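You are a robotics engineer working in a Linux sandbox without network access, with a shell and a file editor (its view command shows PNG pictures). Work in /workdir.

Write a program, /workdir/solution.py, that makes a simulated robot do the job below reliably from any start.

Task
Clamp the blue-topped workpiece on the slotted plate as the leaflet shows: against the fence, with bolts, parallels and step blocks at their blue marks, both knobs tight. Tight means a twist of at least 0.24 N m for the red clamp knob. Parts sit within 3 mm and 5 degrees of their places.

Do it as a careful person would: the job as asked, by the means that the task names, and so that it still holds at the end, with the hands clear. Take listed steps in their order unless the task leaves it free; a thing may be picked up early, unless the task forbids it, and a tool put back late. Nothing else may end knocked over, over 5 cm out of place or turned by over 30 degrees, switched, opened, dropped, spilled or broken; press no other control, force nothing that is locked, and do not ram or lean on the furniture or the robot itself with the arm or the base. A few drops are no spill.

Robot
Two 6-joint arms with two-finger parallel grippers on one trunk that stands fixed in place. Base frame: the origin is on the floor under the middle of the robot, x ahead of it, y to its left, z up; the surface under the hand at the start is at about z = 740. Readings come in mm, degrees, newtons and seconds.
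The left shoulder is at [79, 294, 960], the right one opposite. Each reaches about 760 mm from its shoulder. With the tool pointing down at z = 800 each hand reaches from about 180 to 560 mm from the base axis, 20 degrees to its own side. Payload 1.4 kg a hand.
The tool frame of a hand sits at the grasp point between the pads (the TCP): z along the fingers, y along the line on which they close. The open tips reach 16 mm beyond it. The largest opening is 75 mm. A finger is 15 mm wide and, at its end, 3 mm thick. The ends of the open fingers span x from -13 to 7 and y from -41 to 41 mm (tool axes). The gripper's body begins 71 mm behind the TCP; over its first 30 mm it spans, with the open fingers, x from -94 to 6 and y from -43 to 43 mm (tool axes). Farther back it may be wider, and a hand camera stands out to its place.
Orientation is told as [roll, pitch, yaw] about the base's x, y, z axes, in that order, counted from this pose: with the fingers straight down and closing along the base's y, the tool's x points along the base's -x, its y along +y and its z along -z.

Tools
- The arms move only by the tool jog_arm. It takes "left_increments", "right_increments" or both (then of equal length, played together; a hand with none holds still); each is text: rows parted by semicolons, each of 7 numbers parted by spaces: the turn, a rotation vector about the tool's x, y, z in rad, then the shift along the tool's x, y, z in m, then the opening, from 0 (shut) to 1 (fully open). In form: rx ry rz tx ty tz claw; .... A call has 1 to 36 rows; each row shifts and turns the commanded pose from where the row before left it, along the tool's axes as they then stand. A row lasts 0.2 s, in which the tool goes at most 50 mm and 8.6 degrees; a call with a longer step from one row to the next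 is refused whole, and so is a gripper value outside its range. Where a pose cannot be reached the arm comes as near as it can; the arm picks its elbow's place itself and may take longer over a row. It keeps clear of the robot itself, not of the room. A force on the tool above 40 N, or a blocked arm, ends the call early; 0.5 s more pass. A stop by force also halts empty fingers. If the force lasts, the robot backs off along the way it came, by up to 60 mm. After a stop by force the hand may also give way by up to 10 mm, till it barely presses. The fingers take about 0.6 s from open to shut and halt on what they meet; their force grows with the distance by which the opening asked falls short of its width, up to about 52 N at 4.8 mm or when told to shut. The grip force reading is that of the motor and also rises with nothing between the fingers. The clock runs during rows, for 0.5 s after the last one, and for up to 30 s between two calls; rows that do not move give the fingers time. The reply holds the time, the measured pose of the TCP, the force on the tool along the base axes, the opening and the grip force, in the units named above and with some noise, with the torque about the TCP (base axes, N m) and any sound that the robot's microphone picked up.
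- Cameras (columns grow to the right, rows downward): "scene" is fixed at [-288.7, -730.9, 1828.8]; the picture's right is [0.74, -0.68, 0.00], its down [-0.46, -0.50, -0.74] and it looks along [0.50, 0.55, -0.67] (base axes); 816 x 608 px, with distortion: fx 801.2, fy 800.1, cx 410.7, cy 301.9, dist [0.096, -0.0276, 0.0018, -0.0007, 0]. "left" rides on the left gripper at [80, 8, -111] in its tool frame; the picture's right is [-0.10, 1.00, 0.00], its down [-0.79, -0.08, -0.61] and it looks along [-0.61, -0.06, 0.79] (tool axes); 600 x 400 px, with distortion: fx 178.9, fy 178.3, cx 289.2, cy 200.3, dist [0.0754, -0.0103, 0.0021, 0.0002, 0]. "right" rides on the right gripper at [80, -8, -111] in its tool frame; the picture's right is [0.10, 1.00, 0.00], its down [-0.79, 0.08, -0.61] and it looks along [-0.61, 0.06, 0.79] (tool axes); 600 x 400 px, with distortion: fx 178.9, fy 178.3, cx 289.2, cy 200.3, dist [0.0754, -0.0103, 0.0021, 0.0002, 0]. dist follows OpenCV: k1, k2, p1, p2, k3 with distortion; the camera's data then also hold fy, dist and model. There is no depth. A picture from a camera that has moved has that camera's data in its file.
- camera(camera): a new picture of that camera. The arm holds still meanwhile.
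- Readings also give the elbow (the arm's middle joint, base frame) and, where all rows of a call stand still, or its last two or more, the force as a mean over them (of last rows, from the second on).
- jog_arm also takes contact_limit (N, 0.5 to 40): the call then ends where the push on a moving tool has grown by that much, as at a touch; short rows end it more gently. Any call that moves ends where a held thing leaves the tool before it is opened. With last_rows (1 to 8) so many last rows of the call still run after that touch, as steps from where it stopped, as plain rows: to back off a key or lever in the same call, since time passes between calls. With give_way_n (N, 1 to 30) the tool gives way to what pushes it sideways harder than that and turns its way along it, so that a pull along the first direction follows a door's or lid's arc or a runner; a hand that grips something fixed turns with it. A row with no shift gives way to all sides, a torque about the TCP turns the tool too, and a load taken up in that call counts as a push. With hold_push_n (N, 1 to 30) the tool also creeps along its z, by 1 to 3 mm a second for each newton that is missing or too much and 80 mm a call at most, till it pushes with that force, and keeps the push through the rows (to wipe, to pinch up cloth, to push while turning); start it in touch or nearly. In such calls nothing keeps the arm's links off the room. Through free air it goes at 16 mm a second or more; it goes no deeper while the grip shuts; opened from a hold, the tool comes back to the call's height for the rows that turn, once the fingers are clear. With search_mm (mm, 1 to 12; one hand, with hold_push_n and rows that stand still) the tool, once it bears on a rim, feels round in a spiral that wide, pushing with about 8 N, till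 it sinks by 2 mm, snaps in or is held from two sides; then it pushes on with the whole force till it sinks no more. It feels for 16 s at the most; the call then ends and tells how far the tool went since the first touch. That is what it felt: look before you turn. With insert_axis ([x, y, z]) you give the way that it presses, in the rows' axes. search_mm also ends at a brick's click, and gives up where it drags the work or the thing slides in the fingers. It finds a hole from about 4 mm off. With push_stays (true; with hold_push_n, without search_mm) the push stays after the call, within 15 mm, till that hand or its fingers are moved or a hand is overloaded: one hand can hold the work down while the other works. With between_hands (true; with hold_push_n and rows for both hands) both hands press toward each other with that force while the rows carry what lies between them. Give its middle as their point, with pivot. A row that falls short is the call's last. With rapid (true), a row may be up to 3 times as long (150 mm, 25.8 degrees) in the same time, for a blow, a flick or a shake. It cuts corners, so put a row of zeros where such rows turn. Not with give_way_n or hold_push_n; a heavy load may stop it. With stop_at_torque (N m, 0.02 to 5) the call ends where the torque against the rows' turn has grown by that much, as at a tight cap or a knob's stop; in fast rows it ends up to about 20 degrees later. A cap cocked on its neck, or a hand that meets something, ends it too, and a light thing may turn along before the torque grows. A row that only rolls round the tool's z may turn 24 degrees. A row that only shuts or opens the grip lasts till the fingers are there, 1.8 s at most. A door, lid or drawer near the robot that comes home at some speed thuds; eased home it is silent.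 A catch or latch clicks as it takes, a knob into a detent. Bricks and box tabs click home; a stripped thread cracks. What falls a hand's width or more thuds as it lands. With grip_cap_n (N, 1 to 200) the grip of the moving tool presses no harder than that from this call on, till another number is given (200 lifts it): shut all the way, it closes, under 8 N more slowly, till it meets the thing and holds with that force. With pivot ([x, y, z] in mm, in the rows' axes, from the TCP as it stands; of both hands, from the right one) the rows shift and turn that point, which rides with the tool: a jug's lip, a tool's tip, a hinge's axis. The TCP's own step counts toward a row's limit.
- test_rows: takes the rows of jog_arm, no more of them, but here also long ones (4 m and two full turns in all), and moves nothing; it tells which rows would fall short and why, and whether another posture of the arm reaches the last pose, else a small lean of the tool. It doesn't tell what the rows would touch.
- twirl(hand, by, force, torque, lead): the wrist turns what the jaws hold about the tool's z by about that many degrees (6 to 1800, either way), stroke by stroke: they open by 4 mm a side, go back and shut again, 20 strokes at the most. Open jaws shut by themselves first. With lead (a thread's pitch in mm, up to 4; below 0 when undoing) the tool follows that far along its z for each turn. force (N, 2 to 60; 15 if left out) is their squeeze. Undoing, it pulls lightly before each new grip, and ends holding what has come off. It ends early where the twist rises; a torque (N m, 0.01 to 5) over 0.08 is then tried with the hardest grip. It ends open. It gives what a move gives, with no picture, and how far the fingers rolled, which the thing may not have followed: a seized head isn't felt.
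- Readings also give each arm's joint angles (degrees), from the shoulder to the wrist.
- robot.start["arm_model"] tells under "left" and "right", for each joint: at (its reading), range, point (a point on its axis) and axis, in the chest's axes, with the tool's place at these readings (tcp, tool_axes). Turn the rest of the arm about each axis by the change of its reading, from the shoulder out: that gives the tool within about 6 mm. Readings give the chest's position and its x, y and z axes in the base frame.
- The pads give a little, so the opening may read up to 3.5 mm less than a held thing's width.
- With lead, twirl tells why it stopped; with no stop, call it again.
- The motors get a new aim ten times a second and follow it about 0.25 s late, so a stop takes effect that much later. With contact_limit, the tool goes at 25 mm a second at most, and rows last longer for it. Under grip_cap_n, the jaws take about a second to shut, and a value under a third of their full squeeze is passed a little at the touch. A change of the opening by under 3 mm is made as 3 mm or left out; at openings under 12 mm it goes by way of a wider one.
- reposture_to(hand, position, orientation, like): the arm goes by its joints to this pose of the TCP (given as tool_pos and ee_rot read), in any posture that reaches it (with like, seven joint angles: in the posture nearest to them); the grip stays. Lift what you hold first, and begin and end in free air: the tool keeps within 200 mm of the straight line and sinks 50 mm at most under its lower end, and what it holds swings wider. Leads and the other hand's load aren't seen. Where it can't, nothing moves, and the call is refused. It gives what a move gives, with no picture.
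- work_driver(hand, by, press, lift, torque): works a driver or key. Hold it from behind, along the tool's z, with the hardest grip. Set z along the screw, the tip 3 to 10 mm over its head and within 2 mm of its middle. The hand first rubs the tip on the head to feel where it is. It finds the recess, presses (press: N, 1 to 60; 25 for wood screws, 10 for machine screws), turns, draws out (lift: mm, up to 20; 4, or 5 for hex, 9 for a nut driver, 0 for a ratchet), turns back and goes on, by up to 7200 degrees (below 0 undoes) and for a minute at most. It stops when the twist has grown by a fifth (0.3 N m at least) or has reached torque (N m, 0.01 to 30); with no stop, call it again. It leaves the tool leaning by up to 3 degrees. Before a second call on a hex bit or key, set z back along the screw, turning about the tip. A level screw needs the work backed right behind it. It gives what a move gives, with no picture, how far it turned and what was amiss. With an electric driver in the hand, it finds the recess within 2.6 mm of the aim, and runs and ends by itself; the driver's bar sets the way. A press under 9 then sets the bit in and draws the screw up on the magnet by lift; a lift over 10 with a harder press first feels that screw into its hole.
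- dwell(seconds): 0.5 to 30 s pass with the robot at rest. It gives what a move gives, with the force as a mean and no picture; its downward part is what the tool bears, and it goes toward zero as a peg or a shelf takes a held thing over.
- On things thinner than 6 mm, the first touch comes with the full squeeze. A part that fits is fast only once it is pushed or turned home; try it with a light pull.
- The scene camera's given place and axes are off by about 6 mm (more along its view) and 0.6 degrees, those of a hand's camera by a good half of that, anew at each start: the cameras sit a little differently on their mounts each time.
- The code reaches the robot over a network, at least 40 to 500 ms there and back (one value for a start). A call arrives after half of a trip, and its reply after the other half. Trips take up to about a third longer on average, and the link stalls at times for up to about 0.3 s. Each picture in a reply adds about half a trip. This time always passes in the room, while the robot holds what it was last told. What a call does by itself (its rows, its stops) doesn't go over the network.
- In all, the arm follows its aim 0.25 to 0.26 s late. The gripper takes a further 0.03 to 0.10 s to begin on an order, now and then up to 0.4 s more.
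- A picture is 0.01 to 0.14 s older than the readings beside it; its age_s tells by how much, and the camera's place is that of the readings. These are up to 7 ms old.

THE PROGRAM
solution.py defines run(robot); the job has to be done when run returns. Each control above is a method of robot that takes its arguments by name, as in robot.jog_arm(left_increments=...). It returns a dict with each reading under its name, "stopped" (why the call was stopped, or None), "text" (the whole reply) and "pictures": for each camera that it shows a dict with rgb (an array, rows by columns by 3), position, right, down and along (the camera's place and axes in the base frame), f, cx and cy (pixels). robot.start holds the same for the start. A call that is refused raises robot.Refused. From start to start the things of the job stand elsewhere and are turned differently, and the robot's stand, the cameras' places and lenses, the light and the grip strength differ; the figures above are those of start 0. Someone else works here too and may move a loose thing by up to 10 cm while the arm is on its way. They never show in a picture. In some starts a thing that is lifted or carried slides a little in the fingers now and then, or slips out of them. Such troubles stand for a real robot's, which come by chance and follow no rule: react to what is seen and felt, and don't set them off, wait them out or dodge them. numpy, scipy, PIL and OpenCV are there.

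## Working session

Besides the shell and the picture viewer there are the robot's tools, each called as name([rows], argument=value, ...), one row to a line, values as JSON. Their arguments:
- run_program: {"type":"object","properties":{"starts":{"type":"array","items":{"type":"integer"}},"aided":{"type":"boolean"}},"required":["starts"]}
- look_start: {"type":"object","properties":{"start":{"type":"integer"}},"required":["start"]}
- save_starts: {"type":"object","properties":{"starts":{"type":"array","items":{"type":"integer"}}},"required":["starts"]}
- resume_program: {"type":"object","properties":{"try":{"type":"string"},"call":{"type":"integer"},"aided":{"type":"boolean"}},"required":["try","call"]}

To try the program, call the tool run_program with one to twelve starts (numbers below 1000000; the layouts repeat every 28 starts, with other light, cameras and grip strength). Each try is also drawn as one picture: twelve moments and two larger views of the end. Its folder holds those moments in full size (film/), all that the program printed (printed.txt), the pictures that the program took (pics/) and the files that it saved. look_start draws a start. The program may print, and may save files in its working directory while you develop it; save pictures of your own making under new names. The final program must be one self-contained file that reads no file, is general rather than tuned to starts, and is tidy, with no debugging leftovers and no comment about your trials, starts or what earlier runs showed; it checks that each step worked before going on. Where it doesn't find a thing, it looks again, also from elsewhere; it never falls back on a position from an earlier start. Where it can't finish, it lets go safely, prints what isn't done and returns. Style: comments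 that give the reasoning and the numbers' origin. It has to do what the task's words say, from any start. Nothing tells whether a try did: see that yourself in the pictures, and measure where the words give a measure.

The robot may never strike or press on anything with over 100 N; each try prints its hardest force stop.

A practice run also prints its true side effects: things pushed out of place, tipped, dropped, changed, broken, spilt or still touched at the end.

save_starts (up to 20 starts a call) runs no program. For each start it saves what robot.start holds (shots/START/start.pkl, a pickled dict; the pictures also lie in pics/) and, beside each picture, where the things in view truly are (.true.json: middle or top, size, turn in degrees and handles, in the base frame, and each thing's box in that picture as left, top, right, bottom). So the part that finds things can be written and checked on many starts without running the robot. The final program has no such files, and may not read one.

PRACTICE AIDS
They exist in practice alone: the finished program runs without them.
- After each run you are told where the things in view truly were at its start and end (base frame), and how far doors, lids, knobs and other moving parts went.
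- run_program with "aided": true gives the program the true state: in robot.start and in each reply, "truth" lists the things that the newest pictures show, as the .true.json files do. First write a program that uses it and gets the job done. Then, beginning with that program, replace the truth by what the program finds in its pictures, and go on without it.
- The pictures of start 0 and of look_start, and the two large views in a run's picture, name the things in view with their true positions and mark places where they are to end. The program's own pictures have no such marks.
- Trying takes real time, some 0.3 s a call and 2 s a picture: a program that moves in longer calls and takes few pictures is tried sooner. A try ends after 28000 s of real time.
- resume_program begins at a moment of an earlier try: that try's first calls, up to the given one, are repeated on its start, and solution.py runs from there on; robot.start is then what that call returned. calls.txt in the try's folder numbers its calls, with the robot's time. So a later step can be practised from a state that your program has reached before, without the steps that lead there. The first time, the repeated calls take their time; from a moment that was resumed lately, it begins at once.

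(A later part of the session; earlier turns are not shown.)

```bash
cd /workdir && cat src/70_rig.py src/75_scout.py src/80_planner.py
```

```text
# ---------------------------------------------------------------- looking and getting about

PARKED = np.array([-35.0, 0.0, 100.0, 75.0, 90.0, -30.0])  # out to the arm's own side
CRUISE = TABLE + 46  # above any part that someone may have put in the way


def hand_poses(headings, tilts):
    """Tool orientations with level closing axis: turned about z, then the fingers tipped forward."""
    pairs = grid(headings, tilts)
    return turn(Z, pairs[:, 0]) @ FINGERS_DOWN @ turn(Y, -pairs[:, 1]), pairs


def comfort(q, slack=0):
    """A cost that grows near the joints' limits; infinite where the arm has no room to trim,
    is nearly straight, or brings the hand's camera close to its own foot or upper arm."""
    room = np.minimum(joint_room(q), np.nan_to_num(q[..., 2], nan=0) - 25)
    q = np.nan_to_num(q) * [0, 1, 1, 1, 1, 1]
    camera = (forward(q, 1) @ CAMERA_MOUNT[1])[..., :3, 3] - SHOULDER - [SHOULDER_OFFSET, 0, 0]
    upper_arm = turn(Y, q[..., 1])[..., :3, 2]
    nearest = upper_arm * (camera * upper_arm).sum(-1, keepdims=True).clip(-60, UPPER_ARM)
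    return np.where((room > 3 - slack) & (norm(camera - nearest, axis=-1) > 95 - 3 * slack),
                    8 / np.maximum(room, 3), np.inf)


def joint_path(waypoints):
    """Points about two degrees apart on the straight joint moves through the waypoints."""
    return np.vstack([np.linspace(a, b, int(abs(b - a).max() / 2) + 2)
                      for a, b in zip(waypoints, waypoints[1:])])


class Rig:
    """The two arms with their cameras, and the bench as far as it is known."""

    def __init__(self, robot):
        self.arms = [Arm(robot, "left"), Arm(robot, "right")]
        self.bench = Bench()

    def other(self, arm):
        return self.arms[arm is self.arms[0]]

    def snap(self, arm, search=False):
        """Take a picture and, where it shows enough of the plate, calibrate the arm by it."""
        picture, model = arm.picture(), arm.model

        def plate_in_camera(state):
            return inv(model.tool(arm.q, arm.play, state) @ model.mount(state))

        def view():
            blockers = hand_blockers(arm.tool, arm.opening)
            return View(picture, inv(plate_in_camera(model.state)), blockers, arm.brown)

        others = self.bench.solids()[1:]
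        if arm.load:
            others.append((arm.load.kind.solid, arm.tool @ arm.hold))
        first = view()
        if search:
            loose = np.diag([6, 6, 10, 3, 3, 2.0])
            fit = best_fit([first], PLATE_MARKS, plate_guesses(first), loose)
            fit = Fit([first], PLATE_MARKS, fit.pose, loose)
        else:
            fit = Fit([first], PLATE_MARKS, np.eye(4), 1.5 * model.doubt(plate_in_camera), others)
        locked = fit.count > 150 and fit.support > 0.5
        if locked:
            model.absorb(plate_in_camera, inv(first.pose) @ fit.pose, fit.information)
        result = view()
        result.locked, result.plate = locked, fit
        return result

    def see_fingers(self, arm):
        """Find how the camera sits on its mount, from the fingers' outline."""
        model = arm.model

        def hand_in_camera(state):
            return inv(model.mount(state))

        view = View(arm.picture(), model.mount())
        basis = 1.5 * model.doubt(hand_in_camera)
        fit = Fit([view], finger_marks(arm.opening), np.eye(4), basis)
        if fit.support > 0.5:
            model.absorb(hand_in_camera, inv(view.pose) @ fit.pose, fit.information)

    def calibrate(self, arm):
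        """Find the plate, then learn the arm's errors from views of it all round."""
        self.other(arm).follow([PARKED], 34)
        for x, y in ((330, 130), (300, 40), (380, 200), (260, 130)):
            arm.follow([backward(shift(x, arm.side * y, 965) @ FINGERS_DOWN, arm.side)], 34)
            arm.synchronise()
            for opening in (25, MAX_OPENING):
                arm.grip(opening)
                self.see_fingers(arm)
            if self.snap(arm, search=True).locked:
                break
        else:
            raise Mishap("the slotted plate was not found")
        self.bench.zones[BEAM] = arm.model.base()
        views = []
        for heading, tilt, distance in ((0, 20, 270), (-25, 35, 250), (-60, 20, 230),
                                        (35, 15, 220), (-20, 50, 200)):
            for view in self.look(arm, (0, 0, 0), distance, heading=heading * arm.side, tilt=tilt):
                views.append(view if view.locked else self.snap(arm, search=True))
        arm.brown[:] = table_brown(views)

    def room(self, arm, relief, tools, headroom):
        """Sideways room of the hand and its load."""
        room = relief.hand_room(tools, arm.opening, headroom)
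        if arm.load:
            room = np.minimum(room, relief.room(apply(tools @ arm.hold, arm.load.kind.skin), headroom))
        return room

    def rise(self, arm, q, height):
        """Waypoints from q upward; aslant where the arm cannot go straight up."""
        tool = arm.model.tool(q)
        inward = unit((arm.shoulder - tool[:3, 3]) * [1, 1, 0])
        for slant in (0, 0.4, -0.4, 0.9, -0.9):
            offsets = np.outer(np.linspace(0, height, height // 25 + 2), slant * inward + [0, 0, 1])
            path = arm.joints(np.array([shift(*offset) @ tool for offset in offsets[1:]]))
            if np.isfinite(comfort(path, 2)).all():
                return list(path)
        return []

    def route(self, arm, goal):
        """The lowest way to the joint angles `goal` that has room, or else the roomiest."""
        relief, options = self.bench.relief(floor=CRUISE), []
        between = np.r_[(arm.q[0] + goal[0]) / 2, 10, 95, 70, 90, (arm.q[5] + goal[5]) / 2]
        for height, detour in [(h, []) for h in (0, 20, 45, 75, 110, 160)] + [(75, [between])]:
            up, down = ([q, *self.rise(arm, q, height)] if height else [q] for q in (arm.q, goal))
            path = joint_path([up[-1], *detour, down[-1]])
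            room = self.room(arm, relief, arm.model.tool(path), 7)
            # Each end has been judged by itself, so only the way between them counts.
            away = np.minimum(abs(path - arm.q).max(1), abs(path - goal).max(1)) > 1.5
            faults = (room[away] < 5).sum() + 3 * np.isinf(comfort(path[away], 3)).sum()
            options.append((faults, [*up[1:], *detour, *down[::-1]]))
            if not faults:
                break
        return min(options, key=lambda option: option[0])[1]

    def travel(self, arm, goal):
        """Go to the joint angles `goal`, with the other arm out of the way."""
        if goal is not PARKED and abs(self.other(arm).q - PARKED).max() > 10:
            self.travel(self.other(arm), PARKED)
        arm.follow(self.route(arm, goal), 34)

    def viewpoint(self, arm, point, distance, radius=40, heading=None, tilt=0, avoid=()):
        """Joint angles from which the camera sees `point` clear of the fingers, or None.

        The line of sight is about `tilt` from the vertical, and unlike those of the views in
        `avoid`.
        """
        poses, pairs = hand_poses(np.arange(-180, 180, 15), np.arange(-30, 61, 10))
        # Between the picture's upper edge and the fingertips there are 44 degrees of free sight.
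        half = min(np.degrees(np.arctan(radius / distance)), 21)
        down = np.tan(np.radians(np.linspace(half - 5, 35 - half, 3)))
        rays = unit(np.array([(-x, y, 1) for x in down for y in (-0.45, 0, 0.45)]))
        mount = arm.model.mount()[:3, 3]
        tools = np.repeat(poses, len(rays), 0)
        pairs, rays = np.repeat(pairs, len(rays), 0), np.tile(rays, (len(poses), 1))
        sight = np.einsum("nij,nj->ni", tools[:, :3, :3], rays)
        tools[:, :3, 3] = point - distance * sight - tools[:, :3, :3] @ mount
        q = arm.joints(tools)
        cost = comfort(q) + abs(np.nan_to_num(q) - arm.q).max(1) / 120 + abs(rays[:, 1])
        cost += abs(np.degrees(np.arccos(-sight[:, 2].clip(-1, 1))) - tilt) / 15
        if heading is not None:
            cost += abs((pairs[:, 0] - heading + 180) % 360 - 180) / 20
        for view in avoid:
            cost += 4 * np.exp(-(norm(sight - unit(point - view.eye), axis=1) / 0.5) ** 2)
        best = np.argsort(cost)[:min(300, np.isfinite(cost).sum())]
        best = best[self.room(arm, self.bench.relief(floor=CRUISE), tools[best], 10) >= 12]
        return q[best[0]] if len(best) else None

    def look(self, arm, point, distance, **wishes):
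        """A list with one view of the point; it is empty where the arm has no view of it."""
        for extra in (0, 30, 70, 130):
            q = self.viewpoint(arm, np.array(point, float), distance + extra, **wishes)
            if q is not None:
                self.travel(arm, q)
                return [self.snap(arm)]
        return []


# ---------------------------------------------------------------- finding the parts

class Scout:
    """Finds the parts and keeps track of them."""

    # Table points that together show each arm's half of the bench; more for a second round.
    TOURS = [{1: [(-140, 40), (-130, 230), (0, 280), (185, 265), (140, 70)],
              -1: [(-140, -120), (-140, -310), (-20, -280), (110, -290), (100, -170)]},
             {1: [(-120, 140), (-60, 320), (60, 200), (100, 320), (230, 290), (120, 0)],
              -1: [(-120, -30), (-80, -220), (-100, -400), (30, -390), (30, -210), (190, -330),
                   (130, -90)]}]
    # True parts score 1.0 to 1.7 from close by and a little less from afar; chance gives up to 0.8.
    LIKELY, SURE, CLEAR = 0.65, 0.9, 1.1

    def __init__(self, rig):
        self.rig, self.bench = rig, rig.bench

    def tour(self, arm, number):
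        return [view for x, y in self.TOURS[number % 2][arm.side]
                for view in self.rig.look(arm, (x, y, TABLE), 230, radius=90)]

    def survey(self):
        """Calibrate the arms and find the fixtures and the parts."""
        bench, views = self.bench, []
        for arm in self.rig.arms:
            self.rig.calibrate(arm)
            views += self.tour(arm, 0)
        bench.fixtures[LEAFLET] = find_leaflet(views)
        del bench.zones[LEAFLET_ZONE]
        board = find_board(views)
        if board.support > 0.3:
            bench.fixtures[BOARD] = board.pose
        # What is found masks its place for the rest, so the clearest sightings go first. Before
        # all come the bolts, whose shiny ends look like other parts lying behind them.
        self.assign(views, bench.missing(BOLT), self.SURE)
        self.assign(views, bench.missing(), self.CLEAR)
        self.assign(views, bench.missing(), self.LIKELY)
        if bench.missing():
            views += self.tour(self.rig.arms[1], 1) + self.tour(self.rig.arms[0], 1)
            self.assign(views, bench.missing(), self.LIKELY)
        bench.chart(views)
        del bench.zones[TALL_ZONE]
        bench.begun = True

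    def sightings(self, views, kind, centre, half, spots, but, expected=()):
        board = self.bench.fixtures.get(BOARD)
        seats = [board @ place for place in BOARD_PLACES.get(kind, []) if board is not None]
        seats = [pose for pose in seats if norm((kind.middle(pose) - centre)[:2]) < half]
        found = find(views, kind, self.bench.ground(centre, half), self.bench.solids(but), spots,
                     expected, seats)
        return [s for s in found if not any(
            t.overlaps(s) for t in self.bench.things if t.pose is not None and t not in but)]

    def assign(self, views, things, least, centre=np.zeros(3), half=500):
        """Give the things the best sightings round a point."""
        missing, seen = list(things), []
        if any(thing.kind is FENCE for thing in things):
            missing += [Thing(CAP), Thing(CAP)]
        kinds = dict.fromkeys(thing.kind for thing in missing)
        found = [s for kind in kinds for s in self.sightings(views, kind, centre, half, 11, things)]
        for sighting in found:
            # Far from the plate lie the other jobs' parts, some of which look much alike.
            sighting.score -= max(norm(sighting.middle) - 400, 0) / 300
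        for sighting in sorted(found, key=lambda s: -s.score):
            takers = [thing for thing in missing if thing.kind is sighting.kind]
            if takers and sighting.score > least and not any(t.overlaps(sighting) for t in seen):
                takers[0].pose = sighting.pose
                missing.remove(takers[0])
                seen.append(takers[0])

    def views_of(self, point, distance, radius, count):
        """Views of a point from different sides, by the nearer arm if it can."""
        views = []
        for arm in sorted(self.rig.arms, key=lambda arm: norm(arm.shoulder - point)):
            while len(views) < count:
                more = self.rig.look(arm, point, distance, radius=radius, tilt=35, avoid=views)
                if not more:
                    break
                views += more
        return views

    def inspect(self, thing, sure):
        """Look closely at where a thing should be, and renew its pose; None if it is not there."""
        kind, centre = thing.kind, thing.middle
        views = self.views_of(centre, 140, kind.solid.radius, 2)
        found = self.sightings(views, kind, centre, 35, 2, [thing], [thing.pose])
        thing.pose = found[0].pose if found and found[0].score > sure else None
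        for rival in (STRAP, BLOCK, CAP):
            if thing.pose is not None and rival.paint is kind.paint and rival is not kind:
                if any(s.score > found[0].score and thing.overlaps(s)
                       for s in self.sightings(views, rival, thing.middle, 25, 1, [thing])):
                    thing.pose = None

    def locate(self, thing):
        """Make sure of a thing's pose; if it has gone, search round its place and then all over."""
        last = None if thing.pose is None else thing.middle
        for attempt in range(5):
            if attempt in (1, 2) and last is not None:
                views = self.views_of(last * [1, 1, 0] + [0, 0, TABLE], 170 + 50 * attempt, 90, 3)
                self.assign(views, [thing], self.LIKELY, last, 150)
            elif attempt:
                views = [view for arm in self.rig.arms for view in self.tour(arm, attempt)]
                self.assign(views, [thing], self.LIKELY)
            if thing.pose is not None:
                self.inspect(thing, self.SURE - 0.04 * attempt)
            if thing.pose is not None:
                return
        raise Mishap(f"a {thing.kind.name} was not found")


# ---------------------------------------------------------------- planning grasps

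def on_finger(points, margin):
    """Which points (tool frame) lie within the finger's outline, seen along the closing axis."""
    x, z = points[..., X], points[..., Z]
    back = np.interp(z, [-72, -12, 8, FINGER_TIP], [-88, -29.5, -11, FINGER_END])
    return (z < FINGER_TIP + margin) & (x < FINGER_FRONT + margin) & (x > back - margin)


@functools.cache
class Grasps:
    """The ways to hold a kind of part: tool poses in the part's frame, widths and costs."""

    CELL = 1.5
    PAD = (points := grid(np.arange(-30, 7, CELL), [0], np.arange(15.25, -8, -CELL)))[on_finger(points, 0)]

    def __init__(self, kind):
        found = [self.sample(kind, pinch, angle)
                 for pinch in kind.pinches for angle in np.arange(0, 360, 7.5)]
        self.tools, self.widths, self.costs = (np.concatenate(column) for column in zip(*found))

    def sample(self, kind, pinch, angle):
        """The grasps of a pair of faces whose fingers point one way."""
        corners = np.vstack([box(x0, x1, 0, 0, z0, z1) for x0, x1, z0, z1 in pinch.faces])
        local = apply(turn(Y, -angle), corners)
        low, size = local.min(0), np.ptp(local, axis=0)
        depths = np.unique(np.minimum([6, 9, 13, 18, 26, 36, 48, size[Z] - 1.2], size[Z] + 3))
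        side = np.clip(size[X] / 2 - 5, 0, 21)
        aside = low[X] + size[X] / 2 + np.linspace(-side, side, 2 * round(side / 7) + 1)
        tools = np.array([turn(Y, angle) @ shift(x, 0, low[Z] + depth - FINGER_TIP) @ flip
                          for x in aside for depth in depths for flip in turns(2)])
        pad = apply(tools, self.PAD)
        x, z = pad[..., X, None], pad[..., Z, None]
        x0, x1, z0, z1 = pinch.faces.T
        touch = ((x > x0) & (x < x1) & (z > z0) & (z < z1)).any(-1)
        area = touch.sum(1) * self.CELL ** 2 + 1e-6
        centre = (touch[..., None] * pad).sum(1) * self.CELL ** 2 / area[:, None]
        skin = apply(inv(pinch.frame), kind.skin)
        lever = norm((centre - skin.mean(0))[:, ::2], axis=1)
        # The part must stay out of the palm, and its wider places away from the fingers.
        held = apply(inv(tools), skin)
        wider = abs(skin[:, Y]) > pinch.width / 2 + 0.3
        fits = (held[..., Z].min(1) > -52) & ~on_finger(held[:, wider], 1.5).any(1) & (area > 20)
        costs = 50 / np.minimum(area, 160) + lever / 18 + pinch.width ** 2 / 9000
        return pinch.frame @ tools[fits], np.full(fits.sum(), pinch.width), costs[fits]


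class Stop:
    """Somewhere a part is taken from or brought to, with what each grasp costs there.

    `poses` are equally good poses of the part. From each it must also be able to make the
    `moves` (motions in the world frame). Tilting the fingers by `tilt` degrees costs one unit.
    """

    SPARE = 3.5  # mm between a pad and the part as the fingers come and go

    def __init__(self, rig, kind, poses, relief, moves=(), tilt=40, toll=0):
        self.rig, self.poses, self.relief = rig, poses, relief
        self.grasps = Grasps(kind)
        self.moves = [np.eye(4), *moves]
        tools = poses[:, None] @ self.grasps.tools
        # With a level closing axis the fingers can come and go straight down and up.
        sound = (tools[..., Z, Z] < -0.36) & (abs(tools[..., Z, Y]) < 0.3)
        sound[sound] = (tools[sound][:, Z] @ HAND_OUTLINE.T).min(1) > TABLE
        tools = tools[sound]
        lean = np.degrees(np.arccos(-tools[:, Z, Z].clip(-1, 1)))
        self.costs = np.full((2,) + sound.shape, np.inf)
        for costs, arm in zip(self.costs, rig.arms):
            reach = comfort(arm.joints(np.array([*self.moves, shift(z=35)])[:, None] @ tools))
            costs[sound] = reach.max(0) + (lean / tilt) ** 2 + toll
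        self.checked = ~np.isfinite(self.costs).any(0)

    def check(self, grasps):
        """Add the cost of tight room to these grasps; that is too slow to do for all."""
        i, j = np.nonzero(~self.checked[:, grasps])
        j = grasps[j]
        self.checked[i, j] = True
        tools = self.poses[i] @ self.grasps.tools[j]
        opening = np.minimum(self.grasps.widths[j] + 2 * self.SPARE, MAX_OPENING)
        room = np.min([self.relief.hand_room(move @ tools, opening, 0.7) for move in self.moves], 0)
        tips = FINGER_SKIN[::12] + opening[:, None, None] * [0, 0.5, 0]
        litter = self.rig.bench.in_litter(apply(tools, np.hstack([tips, tips * [1, -1, 1]])))
        self.costs[:, i, j] += np.where(room < 0, np.inf, 2.5 / (room.clip(0) + 1) + litter / 4)

    def pose_for(self, arm, grasp):
        return self.poses[self.costs[arm, :, grasp].argmin()]


class Move:
    """The first move on the cheapest way from `origin` to `target`, by way of other stops if
    that pays. Room is checked only along the way that looks best, until that way stands."""

    def __init__(self, origin, target, others=()):
        stops, grasps = [target, *others, origin], origin.grasps
        unchecked = True
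        while unchecked:
            unchecked = False
            visit = np.array([stop.costs.min(1).ravel() for stop in stops])
            # The cost from each stop to the target; four moves bring any part upright and there.
            onward = np.r_[0, np.full(len(others) + 1, np.inf)]
            for _ in range(4):
                arrive = (visit + onward[:, None])[:-1]
                leave = visit + np.tile(grasps.costs, 2) + arrive.min(0)
                onward[1:] = leave[1:].min(1)
            self.cost, here = onward[-1], len(stops) - 1
            if np.isinf(self.cost):
                return
            while here:
                best = np.argsort(leave[here])[:120]
                there, (arm, grasp) = arrive[:, best[0]].argmin(), divmod(best[0], len(grasps.costs))
                if stops[here] is origin:
                    self.arm, self.target = origin.rig.arms[arm], stops[there]
                    self.width, self.hold = grasps.widths[grasp], inv(grasps.tools[grasp])
                    self.start, self.end = origin.pose_for(arm, grasp), self.target.pose_for(arm, grasp)
                for stop in (stops[here], stops[there]):
                    if not stop.checked[:, grasp].all():
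                        unchecked = True
                        stop.check(np.unique(best[np.isfinite(leave[here, best])] % len(grasps.costs)))
                here = there


def table_spots(rig, kind, point, but=()):
    """Free spots of the table: three where both arms reach best, and one near a point."""
    spots, room = rig.bench.free_spots(kind, but)
    far = np.max([norm((spots - arm.shoulder)[:, :2], axis=1) for arm in rig.arms], 0)
    chosen = []
    for distance in (far, far, far, norm(spots - point, axis=1)):
        cost = distance / 60 - np.minimum(room, 70) / 15
        cost += sum(10 * (norm(spots - spot, axis=1) < 70) for spot in chosen)
        chosen.append(spots[cost.argmin()])
    return chosen


def table_stops(rig, thing, relief):
    kind, stops = thing.kind, []
    spots = table_spots(rig, kind, thing.middle, [thing])
    # An upright part is left so; any other may have to be turned over step by step.
    upright = (thing.pose @ kind.symmetry)[:, Z, Z].max() > 0.9
    for rest in kind.rests[:1 if upright else None]:
        alike = ((rest @ kind.symmetry @ inv(rest))[:, Z, Z] > 0.99).sum()
        stops += [Stop(rig, kind, shift(*spot) @ turn(Z, heading) @ rest @ kind.symmetry, relief,
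                       toll=kind.middle(rest)[Z] / 40)
                  for spot in spots for heading in np.arange(0, 360 / alike, 30)]
    return stops


def plan(rig, thing, target):
    """The next move of a thing towards the target: straight there, or to a spot on the table."""
    kind, relief = thing.kind, target.relief
    origin = Stop(rig, kind, thing.pose @ kind.symmetry, relief)
    move = Move(origin, target)
    if move.cost < 6:
        return move
    others = table_stops(rig, thing, relief)
    move = Move(origin, target, others)
    # At the very edge of reach it is taken askew, and swings into line as the fingers close.
    for skew in (12, 24, 36):
        if np.isfinite(move.cost):
            break
        turned = shift(*thing.middle) @ turn(Z, [skew, -skew]) @ shift(*-thing.middle) @ thing.pose
        origin = Stop(rig, kind, (turned[:, None] @ kind.symmetry).reshape(-1, 4, 4), relief)
        move = Move(origin, target, others)
    if np.isinf(move.cost):
        raise Mishap(f"no grasp brings a {kind.name} any nearer to its place")
    return move
```

```bash
cd /workdir && cat src/85_handler.py src/90_job.py exp/log.py exp/truth.py sl.sh ed.py build.py
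```

```text
# ---------------------------------------------------------------- handling parts

def raised(pose, height):
    return shift(z=height) @ pose


def in_slot(kind, pose):
    """Whether a bolt's head is under the lips of the middle slot."""
    return (kind is BOLT and abs(pose[X, 3]) < 3 and abs(pose[Y, 3]) < LAND_END + 9
            and pose[Z, 3] < SLOT_FLOOR + 4 and pose[Z, Z] > 0.98)


class Handler:
    """Takes parts up and sets them down, and checks each move in the hand's camera."""

    PAD_MIDDLE = np.array([0, 0, 8.0])
    HELD = 0.3  # the share of its outline that a held part shows at least
    # Where a part catches on a rim, it is tried at these offsets (mm) along and across the
    # camera's line of sight; along it, the picture tells least.
    OFFSETS = [(0, 0), (0, 0), (1, 0), (-1, 0), (0, 0.8), (0, -0.8), (2, 0), (-2, 0)]

    def __init__(self, rig, scout):
        self.rig, self.scout, self.bench = rig, scout, rig.bench

    def track(self, thing, arm, sideways=2.0):
        """Renew a thing's pose from where the hand is; Mishap if it has gone."""
        view, kind = self.rig.snap(arm), thing.kind
        sighting = Sighting([view], kind, thing.pose, flat_doubt(thing.pose, sideways, 2),
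                            self.bench.solids([thing]))
        if sighting.score < Scout.LIKELY:
            raise Mishap(f"a {kind.name} is not where it was expected")
        thing.pose = sighting.pose

    def fit_load(self, arm, view, spread):
        """Fit the load in a picture; `spread` is how it may have moved between the pads."""
        pad = shift(*self.PAD_MIDDLE)
        basis = jacobian(lambda x: pad @ twist(x * spread) @ inv(pad) @ arm.hold, np.zeros(6))
        return Fit([view], arm.load.kind.solid, arm.tool @ arm.hold, basis, self.bench.solids())

    def see_load(self, arm, fresh=False):
        """Check how the load sits in the fingers; returns whether it has slid.

        One picture tells little about depth, so a hold that still fits is left as it is.
        """
        view, kind = self.rig.snap(arm), arm.load.kind
        fit = self.fit_load(arm, view, [0.7, 0.4, 0.5, 1, 1, 1.5])
        loose = self.fit_load(arm, view, [4, 0.5, 4, 1.5, 6, 4])
        if loose.support > fit.support + 0.06:
            fit = loose
        if fit.support < self.HELD:
            raise Mishap(f"a {kind.name} does not sit in the fingers as it should")
        gap = untwist(inv(arm.tool @ arm.hold) @ fit.pose)
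        slid = gap @ fit.information @ gap > 25
        if fresh or slid:
            arm.hold = inv(arm.tool) @ fit.pose
        return slid

    def headroom(self, arm, tool, relief):
        """How far the hand and its load must rise from `tool` to clear all that lies round."""
        heights = np.arange(20, 90, 5)
        tools = np.array([raised(tool, height) for height in heights])
        clear = self.rig.room(arm, relief, tools, 8) >= 8
        reach = np.isfinite(comfort(arm.joints(tools), 2))
        return heights[reach & clear].min(initial=heights[reach].max(initial=35))

    def opening_for(self, thing, tool):
        """The opening that leaves the fingers most room, inside and outside."""
        skin = apply(inv(tool) @ thing.pose, thing.kind.skin)
        width = 2 * abs(skin[on_finger(skin, 1), Y]).max(initial=0)
        openings = np.minimum(width + np.array([6, 8, 10, 13, 16]), MAX_OPENING)
        outside = self.bench.relief([thing]).hand_room(np.repeat(tool[None], 5, 0), openings, 0.3)
        return openings[np.minimum(outside + 1, (openings - width) / 2).argmax()]

    def pick(self, thing, move):
        arm, kind = move.arm, thing.kind
        grasp = inv(thing.pose) @ move.start @ inv(move.hold)  # the tool's pose in the part's frame
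        tool = thing.pose @ grasp
        arm.grip(self.opening_for(thing, tool))
        height = self.headroom(arm, tool, self.bench.relief(floor=CRUISE))
        self.rig.travel(arm, arm.joints(raised(tool, height)))
        self.track(thing, arm)
        # The last look is taken with the fingertips just above the part.
        tip = apply(tool, np.array([[0, 0, FINGER_TIP]]))[0, Z]
        above = np.clip(apply(thing.pose, kind.solid.corners)[:, Z].max() + 6 - tip, 10, height)
        arm.line(raised(thing.pose @ grasp, above), 8)
        self.track(thing, arm)
        tool = thing.pose @ grasp
        sideways = np.clip((arm.opening - move.width) / 6, 0.7, 1.3)
        arm.settle(raised(tool, above), [sideways, sideways, 3, 1.5, 1.5, 1.5], self.PAD_MIDDLE)
        arm.line(raised(tool, 1), 5, free=False)
        arm.settle(tool, [1.2, 1.2, 0.7, 1.5, 1.5, 1.5], self.PAD_MIDDLE, free=False)
        if abs(arm.miss(tool, self.PAD_MIDDLE)[Z]) > 2.5:
            raise Mishap(f"the fingers did not get down round a {kind.name}")
        # Closing squares the part to the pads and centres it; along them it stays where it was.
        slip = untwist(inv(arm.tool) @ tool) * [1, 0, 1, 0, 1, 0]
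        arm.grip(0)
        if not -4.5 < arm.opening - move.width < 2.5:
            raise Mishap(f"the fingers missed a {kind.name}")
        arm.load, arm.hold, arm.width = thing, twist(slip) @ move.hold, arm.opening
        thing.pose = None
        self.see_load(arm, fresh=True)

    def lift(self, arm):
        """Go straight up until the hand and its load are clear."""
        height = self.headroom(arm, arm.tool, self.bench.relief(floor=CRUISE))
        arm.line(raised(arm.tool, height), 7, free=False)

    def carry(self, arm, pose):
        """Bring the load to a clear height over a pose."""
        for _ in range(3):
            tool = pose @ inv(arm.hold)
            if np.isinf(comfort(arm.joints(tool), 2)):
                raise Mishap(f"the {arm.name} arm cannot bring a {arm.load.kind.name} there")
            self.rig.travel(arm, arm.joints(raised(tool, self.headroom(arm, tool, self.bench.relief()))))
            if not self.see_load(arm):
                break
        if self.bench.relief().hand_room((pose @ inv(arm.hold))[None], arm.opening + 6, -0.5) < 0:
            raise Mishap(f"a {arm.load.kind.name} has slid too far in the fingers")

    def approach(self, arm, pose, axis, sense, depth, slack=0.4, gap=3.0):
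        """Line the load up `gap` short of a pose, then swing it on to `depth` beyond.

        It comes along a world axis in the given sense. Returns how far beyond it has got.
        """
        point, tool = arm.hold[:3, 3], pose @ inv(arm.hold)
        q, joint = arm.joints(tool), arm.SWINGS[axis]
        q[joint] -= sense * gap / arm.slope(point, q)[axis, joint]
        arm.line(arm.model.tool(q, arm.play), 6, free=axis == Z)
        for _ in range(4):
            self.see_load(arm)
            point, tool = arm.hold[:3, 3], pose @ inv(arm.hold)
            if arm.settle(tool, [slack, slack, 1.5, 1, 1, 1], point, axis, free=axis == Z):
                break
        arm.swing(point, axis, arm.miss(tool, point)[axis] + sense * depth)
        return -sense * arm.miss(tool, point)[axis]

    def insert(self, arm, mouth):
        """Lower the load into its hole or onto its bolt, which it meets at the pose `mouth`."""
        sight = unit(arm.tool @ arm.model.mount()[:, 2] * [1, 1, 0, 0])[:3]
        for along_sight, across in self.OFFSETS:
            offset = along_sight * sight + across * np.cross([0, 0, 1], sight)
            if self.approach(arm, shift(*offset) @ mouth, Z, -1, 7) > 3.2:
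                return
        raise Mishap(f"a {arm.load.kind.name} would not go in")

    def lower(self, arm, pose):
        """Press the load lightly down to a pose, and check that it has got there."""
        tool = pose @ inv(arm.hold)
        arm.line(raised(tool, -2), 4, free=False)
        if arm.miss(tool, arm.hold[:3, 3])[Z] < -2:
            raise Mishap(f"a {arm.load.kind.name} does not go all the way down")

    def put(self, arm, pose, slack=0.6):
        """Stand the load on a flat support."""
        self.carry(arm, pose)
        if self.approach(arm, pose, Z, -1, 2.5, slack) < -2:
            raise Mishap(f"a {arm.load.kind.name} met something before it was down")

    def let_go(self, arm, pose):
        """Let go of the load, which then rests at about `pose`, and lift the hand off it."""
        thing, now = arm.load, arm.tool @ arm.hold
        thing.pose = shift(*(now - pose)[:2, 3]) @ pose
        arm.grip(self.opening_for(thing, arm.tool))
        arm.load = None
        self.lift(arm)

    def release(self, arm, pose):
        """Let go of the load and see where it has come to rest."""
        thing = arm.load
        self.let_go(arm, pose)
        self.track(thing, arm, 1.5)

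    def fetch(self, thing, target):
        """Take a thing in a grasp that suits the stop that `target()` makes; returns the move."""
        for _ in range(6):
            self.scout.locate(thing)
            stop = target()
            move = plan(self.rig, thing, stop)
            self.pick(thing, move)
            self.lift(move.arm)
            if move.target is stop:
                return move
            self.put(move.arm, move.end, 1.5)
            self.release(move.arm, move.end)
        raise Mishap(f"a {thing.kind.name} could not be brought into a fit grasp")

    def set_aside(self, arm):
        """Put the load down on a free spot of the table, however it sits in the fingers."""
        thing, relief = arm.load, self.bench.relief()
        self.lift(arm)
        spots = table_spots(self.rig, thing.kind, arm.tool[:3, 3])
        poses = np.array([shift(*spot) @ turn(Z, heading) @ rest @ same for spot in spots
                          for heading in range(0, 360, 30) for rest in thing.kind.rests
                          for same in thing.kind.symmetry])
        tools = poses @ inv(arm.hold)
        cost = comfort(arm.joints(tools)) + 6 * tools[:, Z, Z] - poses[:, Z, Z]
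        best = np.argsort(cost)[:min(60, np.isfinite(cost).sum())]
        if not len(best):
            raise Mishap(f"there is nowhere to put a {thing.kind.name} down")
        # If it has slid up between the fingers, it must be let go just above the table.
        gaps = np.arange(0, 40, 2)
        room = np.array([relief.hand_room(raised(tools[best], gap), arm.opening + 6) for gap in gaps])
        lowest = np.where(room.max(0) > 1, gaps[(room > 1).argmax(0)], 99)
        choice = (cost[best] + lowest).argmin()
        tool = raised(tools[best[choice]], lowest[choice])
        self.rig.travel(arm, arm.joints(raised(tool, self.headroom(arm, tool, relief))))
        self.rig.snap(arm)
        arm.line(raised(tool, -1), 5, free=False)
        self.let_go(arm, poses[best[choice]])

    def recover(self):
        """After a mishap: empty the hands safely and take them clear."""
        for arm in self.rig.arms:
            if arm.load:
                arm.grip(0)
                pose = arm.tool @ arm.hold
                if arm.opening < 2.5:
                    arm.load.pose, arm.load = pose, None  # the search begins where it fell
                elif in_slot(arm.load.kind, pose):
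                    self.let_go(arm, pose)
                else:
                    self.set_aside(arm)
            elif arm.claw == 0:
                arm.grip(arm.opening + 8)
            if abs(arm.q - PARKED).max() > 10:
                self.lift(arm)


# ---------------------------------------------------------------- the job

def lengthwise(x, y, z, end=1):
    """A pose on the plate with the part's x along the slots, pointing to the plate's `end`."""
    return shift(x, y, z) @ turn(Z, 90 * end)


class Job:
    """The leaflet's steps. Heights follow from the parts' sizes, places from the blue marks."""

    POCKET_Y = -118.0

    def __init__(self, robot):
        self.rig = Rig(robot)
        self.bench, self.scout = self.rig.bench, Scout(self.rig)
        self.handler = Handler(self.rig, self.scout)
        self.placed = {}  # (kind, end of the plate) -> thing

    def fetch(self, thing, pose, **wishes):
        """Take a thing up for a pose; returns the arm and the pose's equal that suits the grasp."""
        kind = thing.kind
        move = self.handler.fetch(thing, lambda: Stop(self.rig, kind, pose @ kind.symmetry,
                                                      self.bench.relief([thing]), **wishes))
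        return move.arm, move.end

    def stand(self, thing, goal):
        arm, pose = self.fetch(thing, goal, tilt=30)
        self.handler.put(arm, pose)
        self.handler.release(arm, pose)

    def slide_in(self, thing, goal):
        """Stand a bolt in the end pocket and slide it along the slot."""
        handler = self.handler
        if thing.pose is not None and in_slot(BOLT, thing.pose):
            self.scout.locate(thing)
        if thing.pose is not None and in_slot(BOLT, thing.pose):
            relief = self.bench.relief([thing])
            move = Move(Stop(self.rig, BOLT, thing.pose @ BOLT.symmetry, relief),
                        Stop(self.rig, BOLT, goal @ BOLT.symmetry, relief))
            handler.pick(thing, move)
            arm, pose = move.arm, min(goal @ BOLT.symmetry, key=lambda p: norm(untwist(inv(p) @ move.start)))
        else:
            way = np.linspace(self.POCKET_Y - goal[Y, 3], 0, 5)[:-1]
            arm, pose = self.fetch(thing, goal, moves=[shift(y=y) for y in way], tilt=30)
            mouth = shift(y=-LAND_END - 11 - goal[Y, 3]) @ pose
            handler.put(arm, shift(y=-3) @ mouth)
            for aside in (0, 0, 0.7, -0.7, 1.4, -1.4):
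                if handler.approach(arm, raised(shift(aside) @ mouth, -0.5), Y, 1, 8, 0.3, 2.5) > 4:
                    break
            else:
                raise Mishap("a bolt would not enter the slot")
        tool = pose @ inv(arm.hold)
        arm.line(tool, 6, free=False)
        handler.see_load(arm)
        arm.settle(pose @ inv(arm.hold), [1.5, 0.6, 2, 1.5, 1.5, 3], arm.hold[:3, 3], free=False)
        handler.release(arm, pose)

    def plug_in(self, thing, goal):
        """Set the fence's pins into their holes."""
        arm, pose = self.fetch(thing, goal, tilt=30)
        self.handler.carry(arm, raised(pose, 10))
        self.handler.insert(arm, raised(pose, 10))
        self.handler.lower(arm, pose)
        self.handler.release(arm, pose)

    def thread_on(self, thing, goal):
        """Lower a strap or a washer over a bolt."""
        bolt = self.placed[BOLT, np.sign(goal[Y, 3])]
        self.scout.inspect(bolt, 0)
        tip = apply(bolt.pose, np.array([[0, 0, 78]]))[0]
        aside = (tip - goal[:3, 3]) * [1, thing.kind is WASHER, 0]
        rise = tip[Z] - goal[Z, 3]
        drop = 4 if thing.kind is WASHER else 0
        arm, pose = self.fetch(thing, raised(shift(*aside) @ goal, drop), tilt=25)
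        pose = raised(pose, -drop)
        self.handler.carry(arm, raised(pose, rise))
        self.handler.insert(arm, raised(pose, rise))
        self.handler.lower(arm, raised(pose, drop))
        self.handler.release(arm, pose)

    def steps(self):
        yield from ((BOLT, end, lengthwise(0, end * BOLT_Y, SLOT_FLOOR), self.slide_in) for end in (1, -1))
        yield FENCE, 0, lengthwise(FENCE_X, 0, -10), self.plug_in
        for end in (-1, 1):
            yield PARALLEL, end, lengthwise(-11.7, end * PARALLEL_Y, 0), self.stand
        yield WORKPIECE, 0, lengthwise(-1.2, 0, 16), self.stand
        for end in (-1, 1):
            yield BLOCK, end, lengthwise(0, end * 78.2, 0, end), self.stand
        for end in (-1, 1):
            y = self.placed[BLOCK, end].pose[Y, 3] - end * 23.5
            yield STRAP, end, lengthwise(0, y, 36, end), self.thread_on
        for end in (-1, 1):
            yield WASHER, end, lengthwise(0, end * BOLT_Y, 46), self.thread_on

    def do(self, kind, end, goal, skill):
        free = [t for t in self.bench.things if t.kind is kind and t not in self.placed.values()]
        thing = min(free, key=lambda t: np.inf if t.pose is None else norm(t.middle - goal[:3, 3]))
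        for attempt in range(4):
            try:
                skill(thing, goal)
                break
            except Mishap as mishap:
                print(f"{kind.name}: {mishap}")
                self.handler.recover()
        else:
            raise Mishap(f"a {kind.name} could not be placed")
        self.placed[kind, end] = thing

    def run(self):
        self.scout.survey()
        for step in self.steps():
            self.do(*step)


def run(robot):
    Job(robot).run()
import pickle, builtins, time as _time, traceback, functools
_f=open('dbg.txt','w')
np.set_printoptions(precision=2,suppress=True,linewidth=220)
def dbg(*a): builtins.print(*a,file=_f,flush=True)
SNAPS=[];_n=[0];TRUTH={};CALLS=[0];NOW=[0.]
class Spy:
    """counts calls, keeps truth"""
    def __init__(s,r): s._r=r;s.start=r.start;s.Refused=r.Refused;s._note(r.start)
    def _note(s,rep):
        NOW[0]=rep.get('time_s',NOW[0])
        if rep.get('truth'): TRUTH['last']=rep['truth']
        for t in rep.get('truth') or []: TRUTH[t['name'],tuple(t['centre'])]=t
    def __getattr__(s,n):
        if n.startswith('_'): raise AttributeError(n)
        f=getattr(s._r,n)
        def g(**kw):
            CALLS[0]+=1;rep=f(**kw);s._note(rep);return rep
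        return g
_pic=Arm.picture
def _picture(self):
    _n[0]+=1;return _pic(self)
Arm.picture=_picture
_snap=Rig.snap
def _snapw(self,arm,**kw):
    v=_snap(self,arm,**kw);v.n=_n[0]
    SNAPS.append(dict(n=_n[0],call=CALLS[0],name=arm.name,pose=v.pose,tool=arm.tool,opening=arm.opening,base=arm.model.base(),q=arm.q,play=arm.play,locked=v.locked,hold=arm.hold,brown=arm.brown.copy(),load=arm.load and arm.load.kind.name,things=[(t.kind.name,t.pose) for t in self.bench.things],fixtures={n:self.bench.fixtures.get(s) for n,s in(('board',BOARD),('leaflet',LEAFLET))},truth=TRUTH.get('last')))
    dbg('    snap',_n[0],arm.name[0],'t=%.0f'%NOW[0],'plate n=%d s=%.2f'%(v.plate.count,v.plate.support),untwist(v.plate.pose).round(1) if v.locked else 'UNLOCKED')
    return v
Rig.snap=_snapw
def dump(**kw): pickle.dump(dict(snaps=SNAPS,truth=[v for k,v in TRUTH.items() if k!='last'],**kw),open('log.pkl','wb'))
_send=Arm.send
def _sendw(self,commands,**kw):
    try: _send(self,commands,**kw)
    except Mishap as e: dbg('  !! MISHAP',e,self.q);raise
    extra=[l for l in self.reply['text'].split('\n') if not l.startswith(('left_','right_','time_s','chest','left joints allow','right joints allow')) and l.strip()]
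    if extra or abs(self.q-commands[-1]).max()>4: dbg('  !! send',self.name,(self.q-commands[-1]),self.q,extra,self.reply[self.name+'_force'],'t=%.0f'%NOW[0])
Arm.send=_sendw
def P6(p): return 'None' if p is None else '(%.1f %.1f %.1f yaw %.1f tilt %.1f)'%(*p[:3,3],np.degrees(np.arctan2(p[1,0],p[0,0])),np.degrees(np.arccos(np.clip(p[2,2],-1,1))))
def vs_truth(rig,thing,pose=None):
    pose=thing.pose if pose is None else pose
    if pose is None or 'last' not in TRUTH: return ''
    T=[t for t in true_things(TRUTH['last'],plate_origin(rig.arms[0].model.base())) if t.kind is thing.kind]
    if not T: return 'truth?'
    m=thing.kind.middle(pose);t=min(T,key=lambda t:norm(t.middle-m))
    return 'err %s yaw %.0f%s'%((m-t.middle).round(1),thing.kind.gap(t.pose,pose)[5],' T%d'%t.tilt if t.tilt else '')
_sightings=Scout.sightings
def _sightingsw(self,views,kind,*a,**k):
    S=_sightings(self,views,kind,*a,**k);dbg('   sightings',kind.name,[v.n for v in views][-3:],' | '.join('%.2f+%.2f %s'%(s.contrast,s.fit.support,s.middle.round()) for s in S[:4]));return S
Scout.sightings=_sightingsw
_inspect=Scout.inspect
def _inspectw(self,t,*a):
    _inspect(self,t,*a);dbg('  inspect',t.kind.name,P6(t.pose),vs_truth(self.rig,t),'cpu %.0f'%_time.process_time())
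Scout.inspect=_inspectw
LOGQ=[]
def _wrap(cls,name,after,before=None):
    f=getattr(cls,name)
    def g(self,*a,**k):
        if before: before(self,*a,**k)
        r=f(self,*a,**k);after(self,r,*a,**k);return r
    setattr(cls,name,g)
_wrap(Arm,'send',lambda s,r,*a,**k:LOGQ.append((NOW[0],s.side,*s.command,*s.q,*s.reply[s.name+'_force'],*s.reply[s.name+'_wrist_torque'],s.opening,s.reply[s.name+'_gripper_force'])))
_c0=[0]
def _b(s,*a,**k): _c0[0]=CALLS[0]
_wrap(Arm,'settle',lambda s,r,goal,slack,point,*a,**k:dbg('     settle',CALLS[0]-_c0[0],s.miss(goal,point),a),_b)
_wrap(Arm,'grip',lambda s,r,o:dbg('     grip %.1f -> %.1f'%(o,s.opening)))
def _tb(s,t,*a): s._p=t.pose
_wrap(Handler,'track',lambda s,r,t,*a:dbg('   track',t.kind.name,P6(t.pose),'moved',t.kind.gap(s._p,t.pose).round(1),vs_truth(s.rig,t)),_tb)
_S=Sighting.__init__
def _Sw(self,views,*a,**k):
    _S(self,views,*a,**k)
    if len(views)==1 and sys._getframe(1).f_code.co_name=='track': dbg('     sight c=%.2f s=%.2f n=%d'%(self.contrast,self.fit.support,self.fit.count))
import sys
Sighting.__init__=_Sw
_wrap(Handler,'fit_load',lambda s,f,arm,v,sp:(lambda g:dbg('     load s=%.2f n=%d'%(f.support,f.count),untwist(inv(arm.tool)@f.pose@inv(arm.hold)).round(1),'d2=%.0f'%(g@f.information@g)))(untwist(inv(arm.tool@arm.hold)@f.pose)))
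_wrap(Handler,'see_load',lambda s,r,arm,**k:dbg('   see_load','SLID' if r else '',P6(arm.tool@arm.hold),vs_truth(s.rig,arm.load,arm.tool@arm.hold)))
_wrap(Handler,'approach',lambda s,r,arm,pose,*a,**k:dbg('  approach ->%.1f'%r,P6(arm.tool@arm.hold),'F',arm.reply[arm.name+'_force']))
_wrap(Handler,'lower',lambda s,r,arm,pose:dbg('  lower',P6(arm.tool@arm.hold)))
def _pk(s,t,m):
    tl=m.start@inv(m.hold);dbg(' pick',t.kind.name,m.arm.name,'cost %.1f w %.0f'%(m.cost,m.width),'tilt %.0f'%np.degrees(np.arccos(-tl[2,2])),'q',m.arm.joints(tl).round(),'hold',untwist(m.hold).round(),'to',P6(m.end))
_wrap(Handler,'pick',lambda *a:None,_pk)
_wrap(Job,'do',lambda s,r,kind,end,*a:dbg('DONE',kind.name,end,P6(s.placed[kind,end].pose),'call',CALLS[0],'t=%.0f cpu %.0f'%(NOW[0],_time.process_time())),lambda s,kind,end,*a:dbg('STEP',kind.name,end))
def print(*a): dbg('PRINT',*a,'t=%.0f'%NOW[0])
def run(robot):
    job=Job(Spy(robot))
    try: job.run()
    except Exception: dbg(traceback.format_exc());builtins.print(traceback.format_exc()[-100:])
    finally: dump(q=np.array(LOGQ))
NAMES={'blue-topped workpiece':WORKPIECE,'short parallel':PARALLEL,'tall step block':BLOCK,'strap clamp':STRAP,'stop fence':FENCE,'slot bolt':BOLT,'thick washer':WASHER,'red clamp knob':KNOB}
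def plate_origin(base):
    o=inv(base)[:3,3];return np.array([round(o[0]/50)*50,round((o[1]-40)/50)*50+40,740-TABLE])
def true_things(truth,origin):
    out=[]
    for t in truth:
        if t['name'] in NAMES:
            k=NAMES[t['name']];th=Thing(k,shift(*(np.array(t['centre'])-origin))@turn(Z,t['yaw'])@shift(*-k.solid.middle));th.tilt=t.get('tilt',0);out.append(th)
    return out
#!/bin/bash
# short log: sl.sh run
grep -E "^(STEP|DONE|PRINT| pick|  approach|  lower|  !!|Traceback|[A-Za-z<>_.]*(Error|Mishap))|SLID" /workdir/runs/$1/dbg.txt | grep -v ^STEP | cut -c1-${2:-150}
def sub(f,a,b):
    f='/workdir/'+f;s=open(f).read();assert s.count(a)==1,(f,s.count(a),a);open(f,'w').write(s.replace(a,b))
def between(f,a,b,new):
    f='/workdir/'+f;s=open(f).read();i=s.index(a);j=s.index(b,i) if b else len(s);open(f,'w').write(s[:i]+new+s[j:])
import sys,glob
src=''.join(open(f).read() for f in sorted(glob.glob('/workdir/src/*.py')))
for f in sys.argv[1:]: src+='\n\n'+open(f).read()
compile(src,'solution.py','exec')
open('/workdir/solution.py','w').write(src)
```

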